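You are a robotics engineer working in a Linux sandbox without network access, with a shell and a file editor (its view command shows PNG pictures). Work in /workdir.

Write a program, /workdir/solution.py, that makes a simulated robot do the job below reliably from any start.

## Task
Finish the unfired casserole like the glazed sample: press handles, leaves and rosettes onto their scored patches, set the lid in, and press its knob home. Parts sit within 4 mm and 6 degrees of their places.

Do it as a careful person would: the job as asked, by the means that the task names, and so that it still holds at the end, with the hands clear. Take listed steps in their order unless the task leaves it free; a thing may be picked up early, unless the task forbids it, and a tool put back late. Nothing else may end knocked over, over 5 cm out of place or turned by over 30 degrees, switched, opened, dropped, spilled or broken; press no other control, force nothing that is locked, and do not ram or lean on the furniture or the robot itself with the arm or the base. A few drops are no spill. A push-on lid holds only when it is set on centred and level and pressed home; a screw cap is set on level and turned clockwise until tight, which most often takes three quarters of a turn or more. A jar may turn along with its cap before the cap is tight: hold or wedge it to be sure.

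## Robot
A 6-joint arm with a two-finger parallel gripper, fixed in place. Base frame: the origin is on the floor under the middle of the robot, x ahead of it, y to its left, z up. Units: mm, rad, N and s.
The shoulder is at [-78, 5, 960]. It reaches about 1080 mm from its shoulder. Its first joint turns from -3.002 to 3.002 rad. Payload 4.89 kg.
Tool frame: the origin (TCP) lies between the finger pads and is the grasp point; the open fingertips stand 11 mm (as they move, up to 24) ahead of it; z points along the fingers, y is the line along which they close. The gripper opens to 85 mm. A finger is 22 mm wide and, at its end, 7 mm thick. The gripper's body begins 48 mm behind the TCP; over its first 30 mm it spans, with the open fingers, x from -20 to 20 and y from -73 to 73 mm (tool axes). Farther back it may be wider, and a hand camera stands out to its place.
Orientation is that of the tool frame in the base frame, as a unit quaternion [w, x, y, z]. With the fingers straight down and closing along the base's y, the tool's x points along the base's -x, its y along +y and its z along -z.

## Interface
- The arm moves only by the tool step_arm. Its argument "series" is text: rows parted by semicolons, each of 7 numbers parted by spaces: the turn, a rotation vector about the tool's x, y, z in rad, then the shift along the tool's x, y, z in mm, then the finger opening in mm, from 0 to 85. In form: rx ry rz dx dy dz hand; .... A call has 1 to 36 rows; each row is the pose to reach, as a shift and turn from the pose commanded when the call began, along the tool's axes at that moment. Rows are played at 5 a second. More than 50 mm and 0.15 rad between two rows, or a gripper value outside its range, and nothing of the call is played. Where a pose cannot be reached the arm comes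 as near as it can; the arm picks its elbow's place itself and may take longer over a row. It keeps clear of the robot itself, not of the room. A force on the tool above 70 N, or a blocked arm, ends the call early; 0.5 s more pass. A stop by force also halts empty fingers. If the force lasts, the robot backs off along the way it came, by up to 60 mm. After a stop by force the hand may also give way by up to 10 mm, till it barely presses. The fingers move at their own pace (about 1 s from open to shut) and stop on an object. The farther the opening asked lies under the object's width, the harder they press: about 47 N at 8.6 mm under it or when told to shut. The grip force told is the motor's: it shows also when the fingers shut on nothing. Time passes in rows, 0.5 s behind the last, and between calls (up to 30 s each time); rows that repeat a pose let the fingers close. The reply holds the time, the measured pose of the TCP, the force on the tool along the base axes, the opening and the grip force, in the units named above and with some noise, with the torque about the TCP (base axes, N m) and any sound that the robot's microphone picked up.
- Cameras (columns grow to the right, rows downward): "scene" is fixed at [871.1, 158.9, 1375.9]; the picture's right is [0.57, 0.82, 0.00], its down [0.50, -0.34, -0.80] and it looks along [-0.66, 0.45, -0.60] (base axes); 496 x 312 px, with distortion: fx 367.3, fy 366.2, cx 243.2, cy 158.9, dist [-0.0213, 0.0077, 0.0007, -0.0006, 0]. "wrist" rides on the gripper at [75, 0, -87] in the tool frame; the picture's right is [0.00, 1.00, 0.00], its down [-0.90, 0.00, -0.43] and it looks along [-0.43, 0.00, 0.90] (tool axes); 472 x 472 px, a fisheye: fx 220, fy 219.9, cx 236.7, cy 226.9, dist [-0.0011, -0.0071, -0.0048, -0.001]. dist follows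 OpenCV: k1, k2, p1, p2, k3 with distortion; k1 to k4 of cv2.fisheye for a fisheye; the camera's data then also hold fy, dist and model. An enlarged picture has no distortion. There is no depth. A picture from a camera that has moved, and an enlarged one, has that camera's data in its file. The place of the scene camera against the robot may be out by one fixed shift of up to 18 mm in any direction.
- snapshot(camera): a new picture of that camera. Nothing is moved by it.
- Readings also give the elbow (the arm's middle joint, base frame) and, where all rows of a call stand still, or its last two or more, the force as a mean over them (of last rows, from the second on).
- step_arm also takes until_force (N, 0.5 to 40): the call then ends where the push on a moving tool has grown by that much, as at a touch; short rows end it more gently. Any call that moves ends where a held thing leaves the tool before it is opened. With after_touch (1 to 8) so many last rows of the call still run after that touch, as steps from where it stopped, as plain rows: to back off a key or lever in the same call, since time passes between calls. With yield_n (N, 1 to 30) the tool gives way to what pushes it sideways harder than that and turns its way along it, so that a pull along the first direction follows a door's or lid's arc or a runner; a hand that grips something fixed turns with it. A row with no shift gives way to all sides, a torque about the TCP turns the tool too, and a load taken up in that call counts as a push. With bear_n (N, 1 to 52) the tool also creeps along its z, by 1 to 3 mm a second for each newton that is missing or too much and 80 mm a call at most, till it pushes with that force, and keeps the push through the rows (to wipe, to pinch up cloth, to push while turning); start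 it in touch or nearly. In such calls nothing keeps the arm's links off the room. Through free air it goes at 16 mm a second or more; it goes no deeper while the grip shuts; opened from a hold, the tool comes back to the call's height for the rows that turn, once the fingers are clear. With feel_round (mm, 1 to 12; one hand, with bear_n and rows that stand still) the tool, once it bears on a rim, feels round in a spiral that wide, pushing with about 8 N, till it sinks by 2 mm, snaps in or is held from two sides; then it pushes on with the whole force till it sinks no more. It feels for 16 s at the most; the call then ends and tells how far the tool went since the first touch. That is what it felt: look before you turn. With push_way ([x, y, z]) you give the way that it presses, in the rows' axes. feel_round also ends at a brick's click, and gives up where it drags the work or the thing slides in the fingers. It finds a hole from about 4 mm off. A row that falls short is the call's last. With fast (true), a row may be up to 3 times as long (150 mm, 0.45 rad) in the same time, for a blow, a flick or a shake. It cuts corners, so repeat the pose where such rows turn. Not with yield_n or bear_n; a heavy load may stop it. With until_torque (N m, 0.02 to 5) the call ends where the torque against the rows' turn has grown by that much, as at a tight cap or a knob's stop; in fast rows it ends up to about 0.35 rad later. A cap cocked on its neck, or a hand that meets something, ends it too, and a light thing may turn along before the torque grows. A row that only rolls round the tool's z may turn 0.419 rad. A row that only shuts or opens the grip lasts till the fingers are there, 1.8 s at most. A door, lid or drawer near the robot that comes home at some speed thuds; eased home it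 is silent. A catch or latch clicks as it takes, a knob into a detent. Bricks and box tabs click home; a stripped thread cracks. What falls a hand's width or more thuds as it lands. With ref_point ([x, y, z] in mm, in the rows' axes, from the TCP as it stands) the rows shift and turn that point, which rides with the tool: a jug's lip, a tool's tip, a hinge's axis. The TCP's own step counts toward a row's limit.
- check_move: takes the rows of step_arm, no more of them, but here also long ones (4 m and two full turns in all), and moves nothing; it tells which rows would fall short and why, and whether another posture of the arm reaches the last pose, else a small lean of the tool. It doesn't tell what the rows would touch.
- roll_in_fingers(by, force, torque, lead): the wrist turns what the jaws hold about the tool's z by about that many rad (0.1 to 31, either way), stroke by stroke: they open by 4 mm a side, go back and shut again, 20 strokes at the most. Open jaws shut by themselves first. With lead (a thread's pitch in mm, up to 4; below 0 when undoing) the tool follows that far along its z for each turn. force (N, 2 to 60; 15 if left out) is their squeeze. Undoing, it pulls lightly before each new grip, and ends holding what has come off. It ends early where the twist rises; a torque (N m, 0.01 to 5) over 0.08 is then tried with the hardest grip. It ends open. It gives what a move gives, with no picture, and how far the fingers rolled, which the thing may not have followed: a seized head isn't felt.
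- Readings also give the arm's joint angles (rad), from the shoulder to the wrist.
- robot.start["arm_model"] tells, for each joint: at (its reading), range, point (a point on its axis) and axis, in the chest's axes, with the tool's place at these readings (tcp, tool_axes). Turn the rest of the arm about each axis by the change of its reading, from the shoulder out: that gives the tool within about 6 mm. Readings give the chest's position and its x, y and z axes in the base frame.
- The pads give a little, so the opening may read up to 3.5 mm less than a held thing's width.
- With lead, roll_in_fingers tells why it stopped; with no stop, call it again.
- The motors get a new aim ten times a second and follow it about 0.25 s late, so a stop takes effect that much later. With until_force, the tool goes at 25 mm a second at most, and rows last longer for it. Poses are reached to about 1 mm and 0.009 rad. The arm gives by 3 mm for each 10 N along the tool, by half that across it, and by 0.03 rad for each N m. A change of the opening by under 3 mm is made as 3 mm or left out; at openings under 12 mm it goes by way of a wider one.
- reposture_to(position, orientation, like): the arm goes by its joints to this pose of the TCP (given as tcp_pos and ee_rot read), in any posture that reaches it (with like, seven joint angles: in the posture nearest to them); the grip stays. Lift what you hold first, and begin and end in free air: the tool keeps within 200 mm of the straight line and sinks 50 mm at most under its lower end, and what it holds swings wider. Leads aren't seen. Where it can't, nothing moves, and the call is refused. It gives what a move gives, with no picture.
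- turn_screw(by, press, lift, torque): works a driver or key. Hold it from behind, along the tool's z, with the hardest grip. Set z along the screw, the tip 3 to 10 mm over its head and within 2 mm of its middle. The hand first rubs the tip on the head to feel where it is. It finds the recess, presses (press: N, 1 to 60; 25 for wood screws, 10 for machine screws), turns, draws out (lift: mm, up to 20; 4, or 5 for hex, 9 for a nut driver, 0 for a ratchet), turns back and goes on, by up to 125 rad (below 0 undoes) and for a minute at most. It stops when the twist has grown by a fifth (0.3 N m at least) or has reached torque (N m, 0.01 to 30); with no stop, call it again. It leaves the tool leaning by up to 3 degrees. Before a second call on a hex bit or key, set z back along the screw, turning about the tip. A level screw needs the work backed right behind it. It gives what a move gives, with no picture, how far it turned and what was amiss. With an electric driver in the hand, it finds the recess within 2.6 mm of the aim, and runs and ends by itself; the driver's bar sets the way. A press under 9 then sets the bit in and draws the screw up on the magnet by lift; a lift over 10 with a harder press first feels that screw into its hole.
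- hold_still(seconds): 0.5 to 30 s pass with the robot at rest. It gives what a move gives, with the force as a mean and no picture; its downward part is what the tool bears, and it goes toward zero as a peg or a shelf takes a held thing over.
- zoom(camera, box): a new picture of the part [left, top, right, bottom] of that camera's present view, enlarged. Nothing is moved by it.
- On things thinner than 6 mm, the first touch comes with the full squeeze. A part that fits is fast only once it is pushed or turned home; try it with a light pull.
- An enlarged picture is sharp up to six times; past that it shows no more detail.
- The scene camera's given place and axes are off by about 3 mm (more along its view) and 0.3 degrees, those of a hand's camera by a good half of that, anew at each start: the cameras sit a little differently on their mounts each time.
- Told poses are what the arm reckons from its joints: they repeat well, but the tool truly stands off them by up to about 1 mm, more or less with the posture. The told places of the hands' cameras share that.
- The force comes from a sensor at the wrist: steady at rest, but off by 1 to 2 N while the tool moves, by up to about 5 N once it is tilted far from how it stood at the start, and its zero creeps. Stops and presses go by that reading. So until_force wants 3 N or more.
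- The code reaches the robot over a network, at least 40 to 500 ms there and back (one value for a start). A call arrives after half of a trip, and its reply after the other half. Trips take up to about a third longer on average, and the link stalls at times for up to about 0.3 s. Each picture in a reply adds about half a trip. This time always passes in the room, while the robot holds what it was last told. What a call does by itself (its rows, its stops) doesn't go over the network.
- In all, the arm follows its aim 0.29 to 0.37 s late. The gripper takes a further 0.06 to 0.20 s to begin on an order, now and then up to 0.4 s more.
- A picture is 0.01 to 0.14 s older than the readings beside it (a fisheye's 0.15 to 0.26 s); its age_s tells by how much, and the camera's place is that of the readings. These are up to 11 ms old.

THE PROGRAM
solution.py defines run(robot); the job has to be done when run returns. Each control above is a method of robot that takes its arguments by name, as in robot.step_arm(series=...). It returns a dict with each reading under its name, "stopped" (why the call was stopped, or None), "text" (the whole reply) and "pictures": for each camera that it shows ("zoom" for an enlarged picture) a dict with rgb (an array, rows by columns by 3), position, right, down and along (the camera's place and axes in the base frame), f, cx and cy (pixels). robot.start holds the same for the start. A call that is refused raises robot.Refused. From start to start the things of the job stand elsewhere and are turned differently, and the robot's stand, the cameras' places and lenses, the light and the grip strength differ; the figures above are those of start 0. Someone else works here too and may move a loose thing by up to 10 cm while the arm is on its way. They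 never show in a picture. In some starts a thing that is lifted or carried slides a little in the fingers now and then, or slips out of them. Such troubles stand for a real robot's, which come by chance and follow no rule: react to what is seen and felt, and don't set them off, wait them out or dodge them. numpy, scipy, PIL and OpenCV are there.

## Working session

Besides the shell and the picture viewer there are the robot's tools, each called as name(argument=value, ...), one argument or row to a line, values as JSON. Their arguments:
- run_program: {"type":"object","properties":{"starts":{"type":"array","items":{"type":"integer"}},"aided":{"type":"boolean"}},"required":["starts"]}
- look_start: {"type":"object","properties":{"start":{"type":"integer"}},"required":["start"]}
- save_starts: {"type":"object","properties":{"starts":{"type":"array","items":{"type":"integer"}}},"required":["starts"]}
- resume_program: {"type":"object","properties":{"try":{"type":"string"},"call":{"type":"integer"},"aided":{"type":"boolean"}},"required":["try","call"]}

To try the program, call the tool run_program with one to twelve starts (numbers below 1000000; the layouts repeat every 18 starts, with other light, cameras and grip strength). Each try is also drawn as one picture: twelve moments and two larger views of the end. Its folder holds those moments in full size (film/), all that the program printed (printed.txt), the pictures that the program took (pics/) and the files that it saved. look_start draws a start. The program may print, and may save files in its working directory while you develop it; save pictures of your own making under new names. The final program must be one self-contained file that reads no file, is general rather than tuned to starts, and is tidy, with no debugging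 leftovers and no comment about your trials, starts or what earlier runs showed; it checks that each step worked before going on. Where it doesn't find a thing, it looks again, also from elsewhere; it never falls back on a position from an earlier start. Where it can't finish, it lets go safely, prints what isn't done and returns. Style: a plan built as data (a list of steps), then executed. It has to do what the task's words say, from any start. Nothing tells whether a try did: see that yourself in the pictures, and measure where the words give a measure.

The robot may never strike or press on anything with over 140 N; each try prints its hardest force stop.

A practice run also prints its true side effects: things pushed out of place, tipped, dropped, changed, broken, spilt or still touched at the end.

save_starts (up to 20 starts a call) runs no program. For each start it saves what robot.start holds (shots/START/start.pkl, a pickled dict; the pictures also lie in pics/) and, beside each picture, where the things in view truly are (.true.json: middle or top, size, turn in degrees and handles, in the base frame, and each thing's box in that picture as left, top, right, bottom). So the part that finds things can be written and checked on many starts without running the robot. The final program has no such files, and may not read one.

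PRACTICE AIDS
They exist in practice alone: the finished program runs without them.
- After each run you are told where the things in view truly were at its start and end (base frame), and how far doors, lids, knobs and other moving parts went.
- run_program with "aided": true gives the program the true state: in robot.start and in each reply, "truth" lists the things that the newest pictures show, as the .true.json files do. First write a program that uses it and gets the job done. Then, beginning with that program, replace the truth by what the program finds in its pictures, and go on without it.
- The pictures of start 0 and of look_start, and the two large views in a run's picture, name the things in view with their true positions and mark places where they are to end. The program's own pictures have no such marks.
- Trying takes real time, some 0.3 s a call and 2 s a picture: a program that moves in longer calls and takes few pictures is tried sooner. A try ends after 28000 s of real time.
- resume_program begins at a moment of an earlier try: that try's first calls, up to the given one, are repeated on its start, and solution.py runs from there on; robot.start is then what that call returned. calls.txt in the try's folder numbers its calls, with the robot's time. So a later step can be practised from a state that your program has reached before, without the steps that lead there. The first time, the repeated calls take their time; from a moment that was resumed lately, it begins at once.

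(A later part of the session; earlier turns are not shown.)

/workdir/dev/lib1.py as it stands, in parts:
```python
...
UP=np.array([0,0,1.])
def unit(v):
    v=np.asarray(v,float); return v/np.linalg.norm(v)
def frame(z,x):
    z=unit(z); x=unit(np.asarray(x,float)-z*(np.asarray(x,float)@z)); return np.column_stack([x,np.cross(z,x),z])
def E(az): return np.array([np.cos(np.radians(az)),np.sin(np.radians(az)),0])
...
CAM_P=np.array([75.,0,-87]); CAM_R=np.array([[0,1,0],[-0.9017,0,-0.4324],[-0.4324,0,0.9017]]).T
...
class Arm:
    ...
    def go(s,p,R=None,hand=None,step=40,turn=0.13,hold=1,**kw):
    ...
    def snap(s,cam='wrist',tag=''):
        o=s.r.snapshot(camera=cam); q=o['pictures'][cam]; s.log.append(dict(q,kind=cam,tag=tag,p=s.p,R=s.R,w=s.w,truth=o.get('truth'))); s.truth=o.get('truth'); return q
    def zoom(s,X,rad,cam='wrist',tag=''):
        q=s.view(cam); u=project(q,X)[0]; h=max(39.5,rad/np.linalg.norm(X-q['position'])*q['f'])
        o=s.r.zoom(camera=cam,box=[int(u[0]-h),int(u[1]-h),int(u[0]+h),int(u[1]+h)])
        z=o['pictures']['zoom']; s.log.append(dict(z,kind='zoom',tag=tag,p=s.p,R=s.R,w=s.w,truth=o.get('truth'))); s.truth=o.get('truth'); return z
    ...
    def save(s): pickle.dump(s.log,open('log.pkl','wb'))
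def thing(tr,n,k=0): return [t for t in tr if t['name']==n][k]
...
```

View /workdir/tmp/m.png

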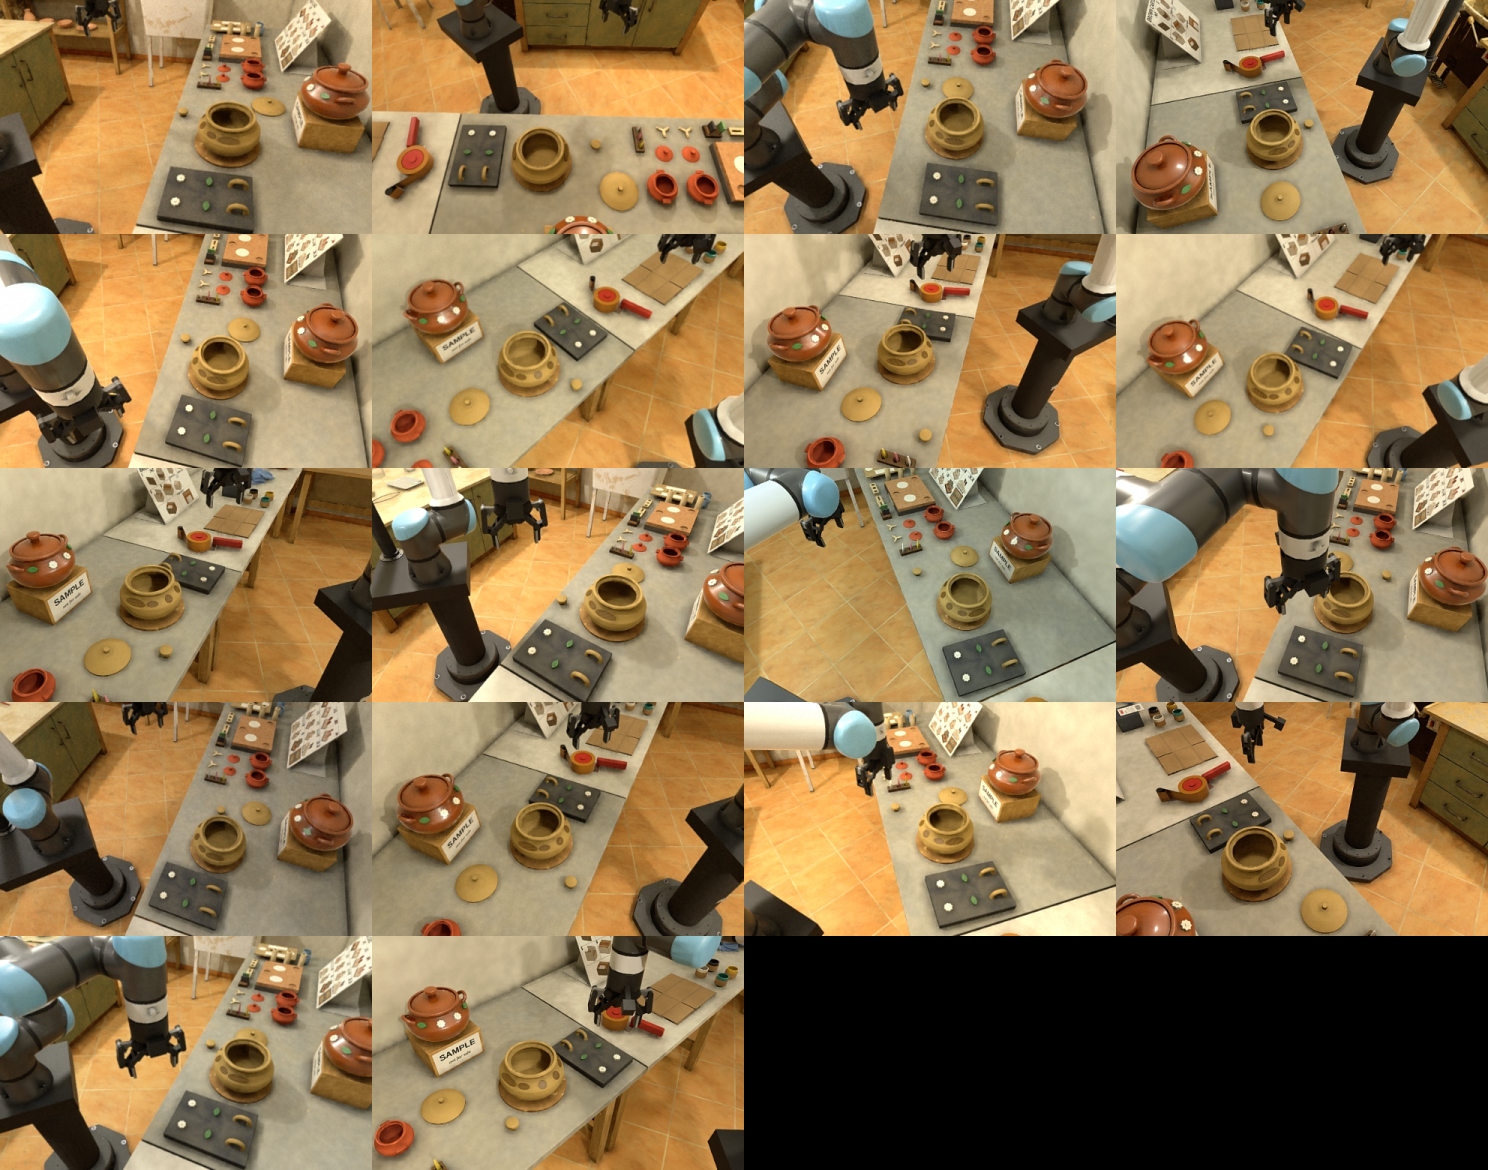

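```bash
cd /workdir; ls; ls dev shots/0 shots/0/pics; cat dev/lib1.py
```

```text
dev
pics
runs
shots
solution.py
start0
tmp
dev:
common.py
e1.py
e10.py
e11.py
e12.py
e13.py
e14.py
e15.py
e16.py
e17.py
e18.py
e19.py
e2.py
e20.py
e21.py
e22.py
e23.py
e3.py
e4.py
e5.py
e6.py
e7.py
e8.py
e9.py
lib0.py
lib1.py
trial.py

shots/0:
pics
start.pkl

shots/0/pics:
000_scene.json
000_scene.png
000_scene.true.json
000_wrist.json
000_wrist.png
000_wrist.true.json
import numpy as np, cv2, pickle
from scipy.spatial.transform import Rotation as Rot
UP=np.array([0,0,1.])
def unit(v):
    v=np.asarray(v,float); return v/np.linalg.norm(v)
def frame(z,x):
    z=unit(z); x=unit(np.asarray(x,float)-z*(np.asarray(x,float)@z)); return np.column_stack([x,np.cross(z,x),z])
def E(az): return np.array([np.cos(np.radians(az)),np.sin(np.radians(az)),0])
def rotvec(R): return Rot.from_matrix(R).as_rotvec()
def rotmat(v): return Rot.from_rotvec(v).as_matrix()
def project(p,X):
    d=np.atleast_2d(X)-p['position']
    c=np.stack([d@p['right'],d@p['down'],d@p['along']],-1)
    if p.get('model')=='fisheye':
        r=np.hypot(c[:,0],c[:,1])+1e-9; th=np.arctan2(r,c[:,2]); k=p['dist']
        td=th*(1+k[0]*th**2+k[1]*th**4+k[2]*th**6+k[3]*th**8)
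        xy=c[:,:2]*(td/r)[:,None]
    else:
        xy=c[:,:2]/c[:,2:]
        if 'dist' in p:
            k=p['dist']; x,y=xy.T; r2=x*x+y*y; s=1+k[0]*r2+k[1]*r2**2+k[4]*r2**3
            xy=np.stack([x*s+2*k[2]*x*y+k[3]*(r2+2*x*x), y*s+k[2]*(r2+2*y*y)+2*k[3]*x*y],-1)
    return xy*[p['f'],p.get('fy',p['f'])]+[p['cx'],p['cy']]
CAM_P=np.array([75.,0,-87]); CAM_R=np.array([[0,1,0],[-0.9017,0,-0.4324],[-0.4324,0,0.9017]]).T
MODEL={'at': [0.61401, -0.12025, 0.0, 2.02493, 1.90538, 1.57045, 0.61436], 'range': [[-2.96706, 2.96706], [-1.65806, 1.95477], [0.0, 0.0], [0.03491, 2.86234], [-1.15192, 4.76475], [-2.96706, 2.96706], [-3.05433, 3.05433]], 'point': [[60.0, 0.0, 0.0], [-19.5, 112.8, 0.0], [-19.5, 112.8, 0.0], [14.3, -23.7, 421.9], [317.0, 189.7, 293.5], [243.8, 293.5, 293.5], [325.6, 351.2, 193.5]], 'axis': [[0.0, 0.0, 1.0], [-0.5762, 0.8173, 0.0], [0.0, 0.0, 0.0], [-0.5762, 0.8173, 0.0], [0.5762, -0.8173, 0.0], [-0.8173, -0.5762, -0.0006], [0.0003, 0.0006, -1.0]], 'tcp': [325.6, 351.3, 51.5], 'tool_axes': [[-1.0, 0.0003, -0.0003], [0.0003, 1.0, 0.0006], [0.0003, 0.0006, -1.0]]}
class Kin:
    def __init__(s,start):
        m=start.get('arm_model',MODEL); A=np.array(start['chest axes'],float).T; o=np.array(start['chest position'],float)
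        s.use=[i for i,a in enumerate(m['axis']) if np.linalg.norm(a)>0.5]
        s.at=np.array(m['at'])[s.use]; s.range=np.array(m['range'])[s.use]
        s.point=np.array(m['point'])[s.use]@A.T+o; s.axis=np.array([unit(A@m['axis'][i]) for i in s.use])
        s.tcp=A@m['tcp']+o; s.tool=Rot.from_matrix(A@np.array(m['tool_axes']).T).as_matrix()
    def fk(s,q):
        R=np.eye(3); t=np.zeros(3); axes=[]; pts=[]
        for a,c,d in zip(s.axis,s.point,q-s.at):
            axes.append(R@a); pts.append(R@c+t); Q=rotmat(a*d); t=t+R@(c-Q@c); R=R@Q
        p=R@s.tcp+t
        return p,R@s.tool,np.hstack([np.cross(axes,p-np.array(pts)),300*np.array(axes)]).T
    def ik(s,p,R,q):
        q=np.array(q,float)
        for _ in range(60):
            p1,R1,J=s.fk(q); e=np.r_[p-p1,300*rotvec(R@R1.T)]
            if np.linalg.norm(e)<0.2: break
            d=np.linalg.solve(J.T@J+25*np.eye(6),J.T@e); q+=d/max(1,np.abs(d).max()/0.35)
            q[:5]=np.clip(q[:5],s.range[:5,0],s.range[:5,1])
        q[5]=(q[5]+np.pi)%(2*np.pi)-np.pi
        return q,np.linalg.norm(e)<0.5 and abs(q[5])<s.range[5,1]-0.03
class Arm:
    def __init__(s,robot):
        s.r=robot; s.kin=Kin(robot.start); s.take(robot.start); s.cp,s.cR=s.p,s.R; s.hand=85.; s.log=[]; s.f0=np.zeros(3)
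    def take(s,o):
        if 'tcp_pos' in o:
            s.o=o; s.p=np.array(o['tcp_pos'],float); w,x,y,z=o['ee_rot']; s.R=Rot.from_quat([x,y,z,w]).as_matrix()
            s.q=np.array(o['joint angles'])[s.kin.use]; s.w=o['grip_width']
        return o
    def play(s,poses,**kw):
        rows=';'.join(' '.join(f'{v:.4f}' for v in [*rotvec(s.cR.T@R),*(s.cR.T@(p-s.cp)),h]) for p,R,h in poses)
        o=s.take(s.r.step_arm(series=rows,**kw))
        if o['stopped'] or 'bear_n' in kw: s.cp,s.cR=s.p,s.R
        else: s.cp,s.cR=poses[-1][:2]
        s.hand=poses[-1][2]
        return o
    def go(s,p,R=None,hand=None,step=40,turn=0.13,hold=1,**kw):
        R=s.cR if R is None else R; hand=s.hand if hand is None else hand; p=np.array(p,float)
        rv=rotvec(s.cR.T@R); n=int(max(1,np.ceil(np.linalg.norm(p-s.cp)/step),np.ceil(np.linalg.norm(rv)/turn)))
        Rs=[s.cR@rotmat(rv*k/n) for k in range(1,n+1)]
        if np.linalg.norm(rv)>0.3:
            q,ok=s.kin.ik(p,R,s.q)
            if not ok: print('unreachable',p.round(),q.round(2))
            fine=[s.kin.fk(s.q+(q-s.q)*k/20)[1] for k in range(21)]
            n=int(max(n,np.ceil(20*max(np.linalg.norm(rotvec(a.T@b)) for a,b in zip(fine,fine[1:]))/turn)))
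            Rs=[s.kin.fk(s.q+(q-s.q)*k/n)[1] for k in range(1,n)]+[R]
        ps=[(s.cp+(p-s.cp)*(k+1)/n,Rs[k],hand) for k in range(n)]; ps+=[ps[-1]]*hold
        for i in range(0,len(ps),36):
            o=s.play(ps[i:i+36],**kw)
            if o['stopped']:
                if 'until_force' not in kw: print('STOP',o['stopped'][:70])
                break
        if not o['stopped'] and np.linalg.norm(s.p-p)>8: print('short',p.round(),(s.p-p).round())
        return o
    def stay(s,n=4,hand=None,**kw): return s.play([(s.cp,s.cR,s.hand if hand is None else hand)]*n,**kw)
    def zero(s): s.f0=np.array(s.stay(4)['mean force'])
    def F(s): return np.array(s.o.get('mean force',s.o['force']))-s.f0
    def snap(s,cam='wrist',tag=''):
        o=s.r.snapshot(camera=cam); q=o['pictures'][cam]; s.log.append(dict(q,kind=cam,tag=tag,p=s.p,R=s.R,w=s.w,truth=o.get('truth'))); s.truth=o.get('truth'); return q
    def zoom(s,X,rad,cam='wrist',tag=''):
        q=s.view(cam); u=project(q,X)[0]; h=max(39.5,rad/np.linalg.norm(X-q['position'])*q['f'])
        o=s.r.zoom(camera=cam,box=[int(u[0]-h),int(u[1]-h),int(u[0]+h),int(u[1]+h)])
        z=o['pictures']['zoom']; s.log.append(dict(z,kind='zoom',tag=tag,p=s.p,R=s.R,w=s.w,truth=o.get('truth'))); s.truth=o.get('truth'); return z
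    def view(s,cam):
        q=dict(s.r.start.get('pictures',{}).get(cam) or dict(f=220.,fy=220.,cx=236.,cy=230.,dist=[0,0,0,0],model='fisheye'))
        if cam=='wrist':
            A=s.R@CAM_R; q.update(position=s.p+s.R@CAM_P,right=A[:,0],down=A[:,1],along=A[:,2])
        return q
    def save(s): pickle.dump(s.log,open('log.pkl','wb'))
def thing(tr,n,k=0): return [t for t in tr if t['name']==n][k]
def extra(o): return ' | '.join(l for l in o['text'].split('\n') if not l.startswith(('chest','elbow','joint','ee_rot','t:','tcp','force','mean','wrist','grip','finger','stopped in')))[:150]
class Seat:
    def __init__(s,a,c,az,h):
        s.a=a; s.c=np.array([*c[:2],0.]); s.az=az; s.h=h; s.n=unit(E(az)+UP); s.ds=unit(E(az)-UP); s.tg=E(az+90); s.Q=s.c+E(az)*87.6+UP*833; s.B=np.array([s.tg,s.ds,-s.n])
    def at(s,out,ds=0,tg=0): return s.Q+s.n*(s.h+out)+s.ds*ds+s.tg*tg
    def rep(s,tag):
        a=s.a; print(tag,'t',a.o['t'],'pos',np.round(s.B@(a.p-s.at(0)),1),'F',np.round(s.B@a.F(),1),a.w,extra(a.o))
    def tru(s,cam='scene'):
        s.a.snap(cam); out=[]; c=s.c.copy()
        for t in s.a.truth:
            if t['name']=='unfired casserole': c[:2]=t['centre'][:2]
        for t in s.a.truth:
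            d=np.array(t['centre'])-c
            if np.hypot(*d[:2])<135 and t['centre'][2]>790 and t['name']!='unfired casserole':
                out.append(f"{t['name'][5:9]} r{np.hypot(*d[:2]):.1f} az{np.degrees(np.arctan2(d[1],d[0]))%360:.1f} z{t['centre'][2]:.0f} y{t['yaw']:.0f} t{t['tilt']}")
        print('   ',c[:2],' | '.join(out)); return c
```

```bash
cd /workdir; cat dev/trial.py; echo ------; cat dev/e19.py; echo ------; cat dev/e22.py; echo -----; cat dev/e23.py
```

```text
def state(a,name,c):
    a.snap('scene'); c=np.array(c,float)
    for t in a.truth:
        if t['name']=='unfired casserole': c[:2]=t['centre'][:2]
    best=None
    for t in a.truth:
        if t['name']==name and np.linalg.norm(np.array(t['centre'])-a.p)<60: best=t
    if best is None:
        a.snap('wrist')
        for t in a.truth:
            if t['name']==name and np.linalg.norm(np.array(t['centre'])-a.p)<60: best=t
    return c,best
DEF=dict(D=2.5,ratio=0.15,dwell=4,ds=0,tg=0,grip=0,op=8,rx=0,ry=0,rz=0,mode='plain',side=0,noise=0)
def trials(a,name,c,az,h,w,plan):
    last=None
    for T in plan:
        if T!=last: print('\n',T)
        last=T; T=dict(DEF,**T)
        s=Seat(a,c,az,h); R=frame(-s.n,s.tg*np.sign(s.tg@a.R[:,0])) if not T['side'] else frame(-s.n,s.ds); R=rotmat(np.radians(T['rx']*s.tg+T['ry']*s.ds+T['rz']*s.n))@R
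        a.go(s.at(3,T['ds'],T['tg']),R,hold=1); a.zero(); t0=np.array(a.o['wrist_torque'])
        a.go(s.at(-4,T['ds'],T['tg']),step=0.5,until_force=2); p0=a.cp.copy()
        m=T['mode']; op=w+T['op']
        if m=='bear':
            a.stay(T['dwell'],bear_n=T['D'])
        else: a.go(p0+(-s.n+T['ratio']*s.ds)*T['D'],hold=T['dwell'])
        ff=a.o['finger_force']; F=s.B@a.F(); tq=s.B@(np.array(a.o['wrist_torque'])-t0)
        if T['noise']: print('sd',np.array([s.B@a.stay(1)['force'] for k in range(7)]).std(0).round(2),end=' ')
        c,b0=state(a,name,c); p=a.cp.copy()
        if m in('plain','bear'): a.stay(5,hand=op)
        elif m=='advance': a.play([(p-s.n*0.7*k,R,a.hand if k<2 else op) for k in range(1,5)]+[(p-s.n*2.8,R,op)]*2)
        elif m=='up': a.play([(p-s.ds*T['op']/2,R,op)]*8); a.go(a.p+s.ds*T['op']/2,hold=3)
        elif m=='down': a.play([(p+s.ds*T['op']/2,R,op)]*5)
        elif m=='two': a.stay(5,hand=w+0.5); a.stay(5,hand=op)
        c,b1=state(a,name,c)
        def loc(b):
            s2=Seat(a,c,az,0); return np.round(s2.B@(np.array(b['centre'])-s2.Q),0).astype(int).tolist()+[b['tilt']]
        if b1 is None: print('gone',F.round(1)); return
        l0,l1=loc(b0),loc(b1)
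        print(ff,'STUCK' if l1[1]-l0[1]<1.5 and abs(l1[3]-46)<3 else 'slid ',*F.round(1),'|',*l0,'>',*l1)
        s=Seat(a,c,az,h); a.go(s.at(0,0.5,0),frame(-s.n,R[:,0])); a.stay(4,hand=T['grip'])
        if a.w<w-4: print('lost'); return
def pick(a,name,P,h,w,g,base=765):
    P=np.array(P,float)
    for k in range(3):
        a.go([*a.p[:2],max(a.p[2],900)]); a.go([*P[:2],900],frame(-UP,a.R[:,0]),hand=w+14); a.snap()
        t=min((t for t in a.truth if t['name']==name and t['centre'][2]<800),key=lambda t:np.linalg.norm(t['centre']-P)); P=np.array([*t['centre'][:2],base+h]); R=frame(-UP,E(t['yaw']+180))
        a.go(P+30*UP,R); a.go(P,step=15); a.stay(6,hand=g); print('grip',a.o['finger_force'],a.w)
        if a.o['finger_force']>8: a.go(P+20*UP); return True
        a.stay(3,hand=w+14)
------
def run(robot):
    a=Arm(robot); tr=robot.start['truth']; c=np.array(thing(tr,'unfired casserole')['centre'],float); c[2]=0
    for name,az,h,w,g,op in (('clay leaf',279,26.5,17,14,5.5),('clay rosette',243,27,24,21,4.5)):
        pick(a,name,thing(tr,name,0)['centre'],h,w,g)
        a.go(a.p+80*UP)
        s=Seat(a,c,az,h); R=frame(-s.n,s.tg*np.sign(s.tg@a.R[:,0])); a.go(s.at(30)+30*UP,R); a.go(s.at(20))
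        trials(a,name,c,az,h,w,[dict(grip=g,D=D,op=op) for D in [1.5]*4+[2.5]*5+[4]*4])
        a.stay(4,hand=w+op); a.go(a.p+30*s.n); c,_=state(a,name,c)
------
def show(a,*names):
    a.snap('wrist'); tr=a.truth; a.snap('scene'); tr={t['name']:t for t in tr+a.truth}
    print('   ',' | '.join(f"{n} {tr[n]['centre']} y{tr[n]['yaw']} t{tr[n]['tilt']} {tr[n]['foot_top_z']}" for n in names if n in tr)); return tr
def rep(a,tag): print(tag,a.o['t'],a.p.round(1),a.F().round(1),a.w,a.o['finger_force'],extra(a.o))
def run(robot):
    a=Arm(robot); tr=robot.start['truth']; c=np.array(thing(tr,'unfired casserole')['centre'],float); c[2]=0
    L=np.array(thing(tr,'knobless lid')['centre'],float); u=unit([L[0]-60,L[1],0])
    for tilt in (0,5,10,15,20,25,30):
        R=frame(-UP*np.cos(np.radians(tilt))+u*np.sin(np.radians(tilt)),-u); tip=np.array([*L[:2],765+11*np.sin(np.radians(tilt))]); P=tip-24.3*R[:,2]
        if all(a.kin.ik(P+UP*z,R,a.q)[1] for z in (0,60)) and a.kin.ik(P+u*10,R,a.q)[1]: break
    print('tilt',tilt)
    a.go([*a.p[:2],960]); a.go(P-u*80+UP*170,R,hand=36); a.go(P+UP*50); a.zoom(L,75,tag='lid'); a.go(P,step=10); a.zero(); a.stay(6,hand=0); rep(a,'grip')
    a.go(P+UP*20,hold=4); rep(a,'lift'); show(a,'knobless lid')
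    a.go(P+UP*60); off=P-np.array([*L[:2],740]); a.go(P+UP*150-u*60); a.go(c+off+UP*880); a.zoom(c+UP*866,95,tag='over'); a.zero()
    a.go(c+off+UP*835,step=2,until_force=3); rep(a,'touch'); a.stay(4); rep(a,'rest'); show(a,'knobless lid','unfired casserole')
    a.stay(4,hand=36); rep(a,'open'); a.go(a.p+UP*60); a.zoom(c+UP*866,95,tag='set'); tr=show(a,'knobless lid','unfired casserole','clay knob')
    top=tr['knobless lid']['foot_top_z'][1]; Lc=np.array(tr['knobless lid']['centre'],float)
    K=np.array(thing(robot.start['truth'],'clay knob')['centre'],float); R=frame(-UP,-unit([K[0]-60,K[1],0])); P=np.array([*K[:2],740+10+23])
    a.go([*K[:2],960],R,hand=56); a.go(P+UP*50); a.zoom(K,30,tag='knob'); a.go(P,step=10); a.stay(6,hand=30); rep(a,'grip'); a.go([*K[:2],960])
    H=np.array([*Lc[:2],top+33]); a.go(H+UP*30); a.go(H+UP*4); a.zero(); a.zoom(H-UP*33,35,tag='hover')
    for f in (3,5,5,5,8,8,8):
        a.go(a.cp-UP*18,step=1,until_force=f); a.stay(3); rep(a,f'push {f}')
    show(a,'knobless lid','unfired casserole','clay knob')
    p=a.p.copy()
    for k in (0,2,4): a.go(p+UP*k,hold=3); rep(a,'pull')
    show(a,'knobless lid','unfired casserole','clay knob'); a.go(p); a.stay(4,hand=56); a.go(p+UP*50); a.zoom(c+UP*866,95,tag='end'); show(a,'knobless lid','unfired casserole','clay knob'); a.save()
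-----
def show(a,*names):
    a.snap('wrist'); tr=a.truth; a.snap('scene'); tr={t['name']:t for t in tr+a.truth}
    print('   ',' | '.join(f"{tr[n]['centre'][:2]} t{tr[n]['tilt']} {tr[n]['foot_top_z']}" for n in names if n in tr)); return tr
def rep(a,tag): print(tag,a.o['t'],a.p.round(1),a.F().round(1),a.w,a.o['finger_force'],extra(a.o))
def run(robot):
    a=Arm(robot); a.hand=30; a.zero(); p=a.p.copy(); p[2]=914
    a.go(p+UP*1)
    for k in range(1,11):
        a.go(p-UP*2*k,hold=3); rep(a,f'push {2*k}')
        if k%2==0: show(a,'knobless lid','unfired casserole','clay knob')
        if a.F()[2]>45: break
    for k in (-3,0,2,4): a.go(p+UP*k,hold=3); rep(a,'pull')
    show(a,'knobless lid','unfired casserole','clay knob')
```

```bash
cd /workdir; cat shots/0/pics/000_scene.true.json | head -c 5000; echo; cat shots/0/pics/000_wrist.json; cat shots/0/pics/000_scene.json
```

```text
{"time_s": 0.0, "things": [{"name": "loop handle", "centre": [552.0, 565.0, 780.0], "size": [58.0, 16.0, 33.0], "yaw": 46.0, "tilt": 0, "foot_top_z": [764.0, 796.0], "box": [304, 238, 332, 254]}, {"name": "loop handle", "centre": [609.0, 509.0, 780.0], "size": [58.0, 16.0, 33.0], "yaw": 46.0, "tilt": 0, "foot_top_z": [764.0, 796.0], "box": [301, 271, 332, 288]}, {"name": "clay leaf", "centre": [496.0, 508.0, 769.0], "size": [32.0, 17.0, 8.0], "yaw": -44.0, "tilt": 0, "foot_top_z": [765.0, 773.0], "box": [275, 236, 283, 250]}, {"name": "clay leaf", "centre": [553.0, 452.0, 769.0], "size": [32.0, 17.0, 8.0], "yaw": -44.0, "tilt": 0, "foot_top_z": [765.0, 773.0], "box": [270, 268, 280, 283]}, {"name": "clay rosette", "centre": [440.0, 451.0, 769.0], "size": [24.0, 24.0, 8.0], "yaw": -44.0, "tilt": 0, "foot_top_z": [765.0, 773.0], "box": [235, 232, 247, 243]}, {"name": "clay rosette", "centre":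 [497.0, 395.0, 769.0], "size": [24.0, 24.0, 8.0], "yaw": -44.0, "tilt": 0, "foot_top_z": [765.0, 773.0], "box": [227, 263, 240, 275]}, {"name": "knobless lid", "centre": [312.0, 963.0, 757.0], "size": [133.0, 133.0, 35.0], "yaw": -47.0, "tilt": 0, "foot_top_z": [740.0, 775.0], "handles": [[312.0, 963.0, 769.0]], "box": [335, 129, 381, 156]}, {"name": "clay knob", "centre": [166.0, 647.0, 754.0], "size": [38.0, 38.0, 28.0], "yaw": -64.0, "tilt": 0, "foot_top_z": [740.0, 768.0], "box": [237, 143, 251, 156]}]}
{"position": [-133.7, 461.4, 1131.6], "right": [-0.0003, 1.0, 0.0013], "down": [0.9017, -0.0004, 0.4324], "along": [0.4324, 0.0014, -0.9017], "f": 220.0, "cx": 236.7, "cy": 226.9, "fy": 219.9, "dist": [-0.0011, -0.0071, -0.0048, -0.001], "model": "fisheye", "age_s": 0.238}{"position": [871.1, 158.9, 1375.9], "right": [0.5653, 0.8249, 0.0], "down": [0.4967, -0.3404, -0.7984], "along": [-0.6585, 0.4513, -0.6022], "f": 367.3, "cx": 243.2, "cy": 158.9, "fy": 366.2, "dist": [-0.0213, 0.0077, 0.0007, -0.0006, 0], "model": "radial", "age_s": 0.039}
```

View /workdir/start0/pics/000_scene.png

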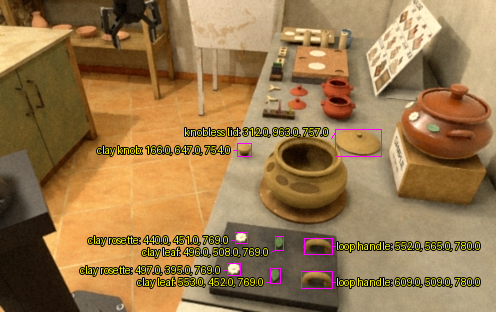

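```bash
cd /workdir; ls runs | tail -5; ls runs/036*; ls runs/035*/pics; ls runs/*/log.pkl; cat shots/0/pics/000_wrist.true.json | head -c 2500; python3 - <<'E'
import json,numpy as np
for s in range(18):
    d={}
    for c in ('scene','wrist'):
        for t in json.load(open(f'shots/{s}/pics/000_{c}.true.json'))['things']:
            d.setdefault(t['name'],set()).add(tuple(int(v) for v in t['centre'][:2]))
    j=json.load(open(f'shots/{s}/pics/000_scene.json')); p=np.array(j['position']); al=np.array(j['along']); aim=p+al*(780-p[2])/al[2]
    print(s,aim[:2].round(),p.round(),{k[-7:]:sorted(v) if len(v)<2 else np.mean(list(v),0).round().tolist() for k,v in d.items()})
E
```

```text
032_start16
033_start16
034_start13
035_start13
036_start13
calls.txt
film
film.png
pics
printed.txt
solution.py
000_scene.json
000_scene.png
000_wrist.json
000_wrist.png
005_zoom.json
005_zoom.png
011_wrist.json
011_wrist.png
012_scene.json
012_scene.png
016_zoom.json
016_zoom.png
022_wrist.json
022_wrist.png
023_scene.json
023_scene.png
026_zoom.json
026_zoom.png
027_wrist.json
027_wrist.png
028_scene.json
028_scene.png
031_zoom.json
031_zoom.png
040_zoom.json
040_zoom.png
059_wrist.json
059_wrist.png
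060_scene.json
060_scene.png
064_wrist.json
064_wrist.png
065_scene.json
065_scene.png
069_zoom.json
069_zoom.png
070_wrist.json
070_wrist.png
071_scene.json
071_scene.png
runs/004_start8/log.pkl
runs/005_start8/log.pkl
runs/006_start8/log.pkl
runs/007_start8/log.pkl
runs/008_start8/log.pkl
runs/009_start8/log.pkl
runs/013_start13/log.pkl
runs/013_start16/log.pkl
runs/014_start16/log.pkl
runs/035_start13/log.pkl
{"time_s": 0.0, "things": [{"name": "loop handle", "centre": [552.0, 565.0, 780.0], "size": [58.0, 16.0, 33.0], "yaw": 46.0, "tilt": 0, "foot_top_z": [764.0, 796.0]}, {"name": "loop handle", "centre": [609.0, 509.0, 780.0], "size": [58.0, 16.0, 33.0], "yaw": 46.0, "tilt": 0, "foot_top_z": [764.0, 796.0]}, {"name": "clay leaf", "centre": [496.0, 508.0, 769.0], "size": [32.0, 17.0, 8.0], "yaw": -44.0, "tilt": 0, "foot_top_z": [765.0, 773.0]}, {"name": "clay leaf", "centre": [553.0, 452.0, 769.0], "size": [32.0, 17.0, 8.0], "yaw": -44.0, "tilt": 0, "foot_top_z": [765.0, 773.0]}, {"name": "clay rosette", "centre": [440.0, 451.0, 769.0], "size": [24.0, 24.0, 8.0], "yaw": -44.0, "tilt": 0, "foot_top_z": [765.0, 773.0], "box": [230, 348, 238, 354]}, {"name": "clay rosette", "centre": [497.0, 395.0, 769.0], "size": [24.0, 24.0, 8.0], "yaw": -44.0, "tilt": 0, "foot_top_z": [765.0, 773.0]}, {"name": "knobless lid", "centre": [312.0, 963.0, 757.0], "size": [133.0, 133.0, 35.0], "yaw": -47.0, "tilt": 0, "foot_top_z": [740.0, 775.0], "handles": [[312.0, 963.0, 769.0]], "box": [376, 283, 413, 317]}, {"name": "clay knob", "centre": [166.0, 647.0, 754.0], "size": [38.0, 38.0, 28.0], "yaw": -64.0, "tilt": 0, "foot_top_z": [740.0, 768.0]}]}0 [219. 605.] [ 871.  159. 1376.] {' handle': [580.0, 537.0], 'ay leaf': [524.0, 480.0], 'rosette': [468.0, 423.0], 'ess lid': [(312, 963)], 'ay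 knob': [(166, 647)]}
1 [135. 616.] [ 502. 1001. 1620.] {' handle': [484.0, 590.0], 'ay leaf': [428.0, 534.0], 'rosette': [372.0, 478.0], 'ess lid': [(158, 972)], 'ay knob': [(91, 802)], 'ss cone': [(-48, 900)], 'ne rack': [(-49, 898)], 't stilt': [(-150, 946)]}
2 [283. 550.] [ 711.  234. 1592.] {' handle': [631.0, 527.0], 'ay leaf': [574.0, 470.0], 'rosette': [518.0, 414.0], 'ess lid': [(229, 756)], 'ay knob': [(130, 658)], 'sserole': [(385, 605)], 'te slab': [(575, 470)]}
3 [283. 481.] [  -9.  996. 1561.] {' handle': [520.0, 504.0], 'ay leaf': [465.0, 446.0], 'rosette': [410.0, 387.0], 'ess lid': [(178, 781)], 'ay knob': [(242, 463)], 'te slab': [(465, 445)], 'ape gun': [(633, 271)], 'sserole': [(315, 605)]}
4 [270. 522.] [ 777.  206. 1613.] {' handle': [605.0, 506.0], 'ay leaf': [545.0, 454.0], 'rosette': [484.0, 402.0], 'ess lid': [(273, 820)], 'ay knob': [(195, 584)], 'ape gun': [(704, 271)]}
5 [409. 542.] [-197.  528. 1621.] {' handle': [587.0, 549.0], 'ay leaf': [530.0, 492.0], 'rosette': [474.0, 436.0], 'ess lid': [(204, 827)], 'ay knob': [(282, 475)], 'ape gun': [(668, 306)], 'om flap': [(770, 49)], 'ft wall': [(810, 124)]}
6 [156. 598.] [-431.  922. 1479.] {' handle': [376.0, 566.0], 'ay leaf': [324.0, 505.0], 'rosette': [272.0, 444.0], 'ess lid': [(75, 887)], 'ay knob': [(-133, 759)], 'sserole': [(173, 675)], 'te slab': [(325, 505)]}
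7 [421. 554.] [-169.  688. 1671.] {' handle': [480.0, 534.0], 'ay leaf': [430.0, 471.0], 'rosette': [380.0, 409.0], 'ess lid': [(243, 919)], 'ay knob': [(142, 728)], 'ape gun': [(633, 342)], 'om flap': [(734, 84)], 'ft wall': [(774, 159)], ' carton': [(792, 141)], 'op flap': [(829, 214)]}
8 [343. 544.] [-423.  807. 1416.] {' handle': [517.0, 546.0], 'ay leaf': [460.0, 490.0], 'rosette': [403.0, 434.0], 'ess lid': [(152, 845)], 'ay knob': [(105, 686)], 'te slab': [(460, 491)], 'sserole': [(315, 675)]}
9 [244. 444.] [ 902.  284. 1419.] {' handle': [566.0, 451.0], 'ay leaf': [508.0, 396.0], 'rosette': [450.0, 342.0], 'ess lid': [(190, 760)], 'ay knob': [(285, 453)], 'te slab': [(508, 396)], 'sserole': [(385, 605)]}
10 [227. 679.] [ 456.  161. 1590.] {' handle': [581.0, 538.0], 'ay leaf': [520.0, 486.0], 'rosette': [460.0, 434.0], 'ess lid': [(301, 934)], 'ay knob': [(143, 748)], 'ss cone': [(33, 839)]}
11 [139. 598.] [ 667.  332. 1524.] {' handle': [478.0, 594.0], 'ay leaf': [422.0, 537.0], 'rosette': [366.0, 480.0], 'ess lid': [(66, 824)], 'ay knob': [(231, 955)], 'te slab': [(422, 537)], 'ape gun': [(598, 377)], 'sserole': [(279, 711)]}
12 [193. 492.] [ 683.  250. 1582.] {' handle': [524.0, 436.0], 'ay leaf': [467.0, 380.0], 'rosette': [410.0, 324.0], 'ess lid': [(277, 818)], 'ay knob': [(201, 676)], 'ss cone': [(-3, 733)]}
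13 [292. 599.] [-317.  818. 1548.] {' handle': [472.0, 576.0], 'ay leaf': [416.0, 520.0], 'rosette': [359.0, 463.0], 'ess lid': [(164, 916)], 'ay knob': [(57, 639)], 'te slab': [(416, 520)], 'sserole': [(244, 675)], 'ape gun': [(562, 342)]}
14 [215. 642.] [ 546.   34. 1467.] {' handle': [534.0, 493.0], 'ay leaf': [476.0, 438.0], 'rosette': [418.0, 383.0], 'ess lid': [(233, 861)], 'ay knob': [(56, 659)], 'sserole': [(315, 605)], 'ss cone': [(13, 819)], 'te slab': [(476, 438)], 'ne rack': [(-14, 792)]}
15 [296. 476.] [ 184. 1140. 1545.] {' handle': [586.0, 555.0], 'ay leaf': [530.0, 498.0], 'rosette': [475.0, 440.0], 'ess lid': [(162, 774)], 'ay knob': [(311, 534)], 'te slab': [(531, 497)], 'sserole': [(385, 675)], 'ape gun': [(704, 342)]}
16 [ 93. 520.] [ 708.  270. 1435.] {' handle': [438.0, 550.0], 'ay leaf': [382.0, 493.0], 'rosette': [325.0, 436.0], 'ess lid': [(76, 831)], 'ay knob': [(58, 649)], 'te slab': [(382, 493)], 'ape gun': [(562, 342)], 'sserole': [(244, 675)]}
17 [462. 569.] [-307.  541. 1529.] {' handle': [538.0, 504.0], 'ay leaf': [484.0, 445.0], 'rosette': [430.0, 386.0], 'ess lid': [(253, 905)], 'ay knob': [(187, 683)], 'te slab': [(484, 445)], 'sserole': [(350, 640)]}
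```

```bash
cd /workdir; cat tmp/mont.py; python3 - <<'E'
import pickle,glob
for f in sorted(glob.glob('runs/*/log.pkl')):
    L=pickle.load(open(f,'rb')); print(f,[(l['kind'][0],l['tag'],l['rgb'].shape[0]) for l in L][:40])
E
python3 tmp/mont.py tmp/m.png 3 runs/035*/pics/005_zoom.png runs/035*/pics/016_zoom.png runs/035*/pics/026_zoom.png runs/035*/pics/031_zoom.png runs/035*/pics/040_zoom.png runs/035*/pics/069_zoom.png
```

```text
import sys, cv2, numpy as np
out=sys.argv[1]; n=int(sys.argv[2]); fs=sys.argv[3:]
ims=[cv2.imread(f) for f in fs]
H=max(i.shape[0] for i in ims); W=max(i.shape[1] for i in ims)
ims=[cv2.copyMakeBorder(i,0,H-i.shape[0],0,W-i.shape[1],0) for i in ims]
for i,f in zip(ims,fs): cv2.putText(i,f.split('/')[-1][:-4],(5,18),0,0.55,(255,255,0),1,cv2.LINE_AA)
while len(ims)%n: ims.append(np.zeros_like(ims[0]))
cv2.imwrite(out,np.vstack([np.hstack(ims[r:r+n]) for r in range(0,len(ims),n)]))Traceback (most recent call last):
  File "<stdin>", line 3, in <module>
KeyError: 'tag'
```

View /workdir/tmp/m.png

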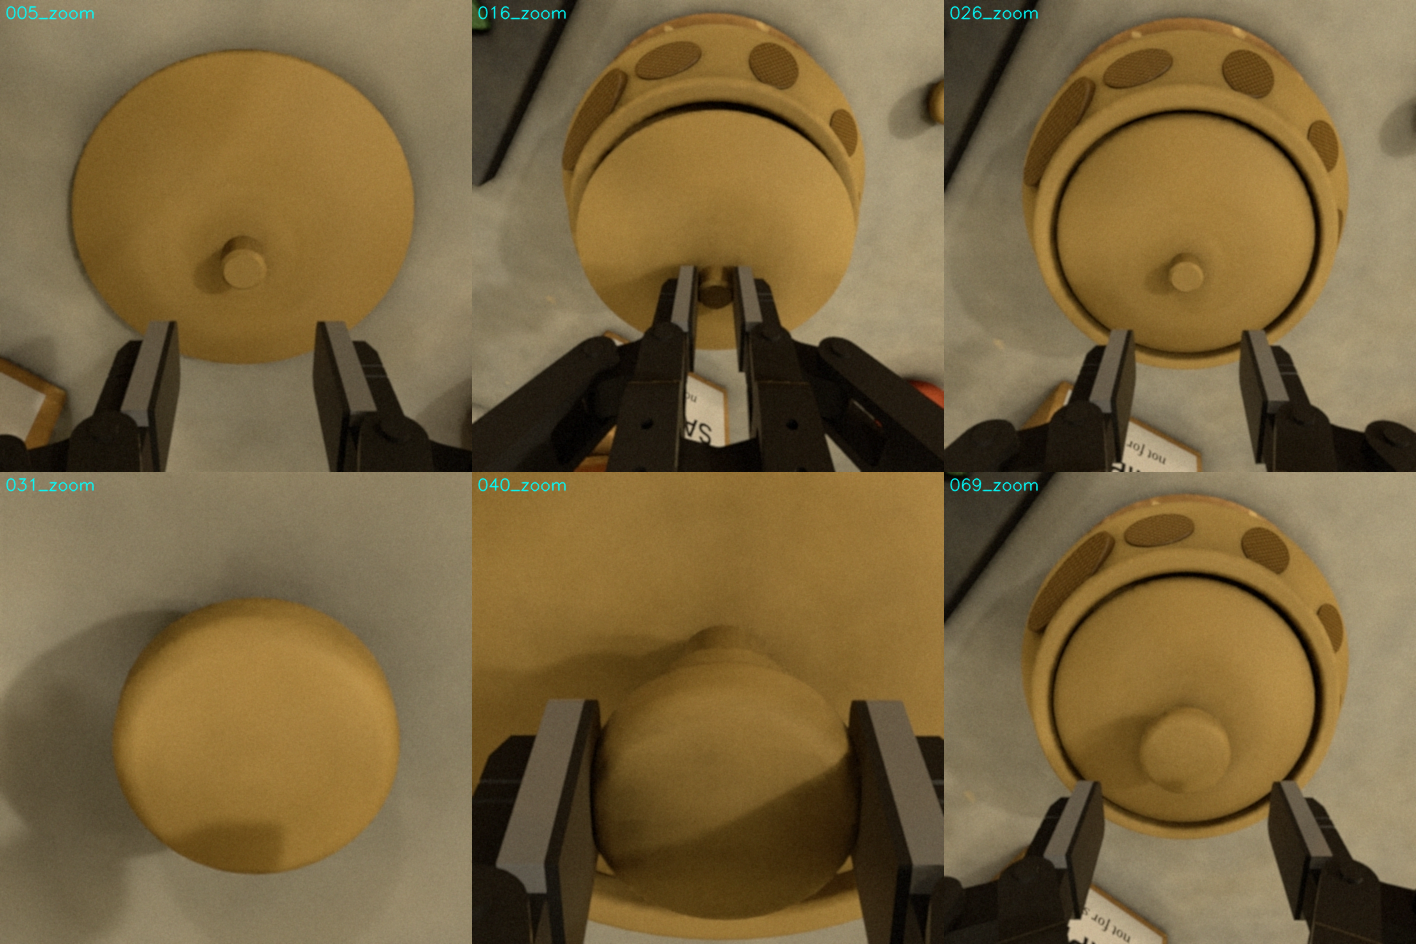

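```bash
cd /workdir; cat > dev/s1.py <<'E'
def look(a,X,d,dist,x,hand=85):
    R=frame(-unit(d),x); a.go(X+unit(d)*dist-R@CAM_P,R,hand=hand,hold=2)
def run(robot):
    a=Arm(robot); sc=robot.start['pictures']['scene']; aim=np.array(sc['position'])+np.array(sc['along'])*(780-sc['position'][2])/sc['along'][2]
    u=unit([aim[0]-60,aim[1],0]); X=aim+80*u; X[2]=740
    a.go([*a.p[:2],1100]); look(a,X,UP-0.2*u,490,-u); a.snap(tag='over'); tr=a.truth
    a.zoom(X,290,tag='overz')
    c=np.array(thing(tr,'unfired casserole')['centre'],float); c[2]=840
    for az,el,sg in ((225,60,0),(175,55,1),(275,55,-1)):
        d=E(az)*np.cos(np.radians(el))+UP*np.sin(np.radians(el))
        x=E(az) if sg==0 else E(az+90*sg)
        look(a,c,d,290,x); a.zoom(c-UP*20,135,tag=f'pot{az}')
    a.go([*a.p[:2],1000])
    for name,z,rad in (('loop handle',780,45),('clay leaf',769,40),('clay rosette',769,40),('knobless lid',750,85),('clay knob',760,40)):
        t=thing(tr,name); P=np.array([*t['centre'][:2],z]); u=unit([P[0]-60,P[1],0])
        if name in('knobless lid','clay knob'):
            a.go([*a.p[:2],1000]); x=-u; d=UP-(0.3*u if name=='knobless lid' else 0*u); R=frame(-d,x); p=P+unit(d)*230-R@CAM_P; a.go([*p[:2],1000],R); look(a,P,d,230,x)
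        else:
            x=E(t['yaw']+180); look(a,P,UP,210,x)
        a.zoom(P,rad,tag=name)
    a.save()
E
cat dev/lib1.py dev/s1.py > solution.py
```

```text
(no output)
```

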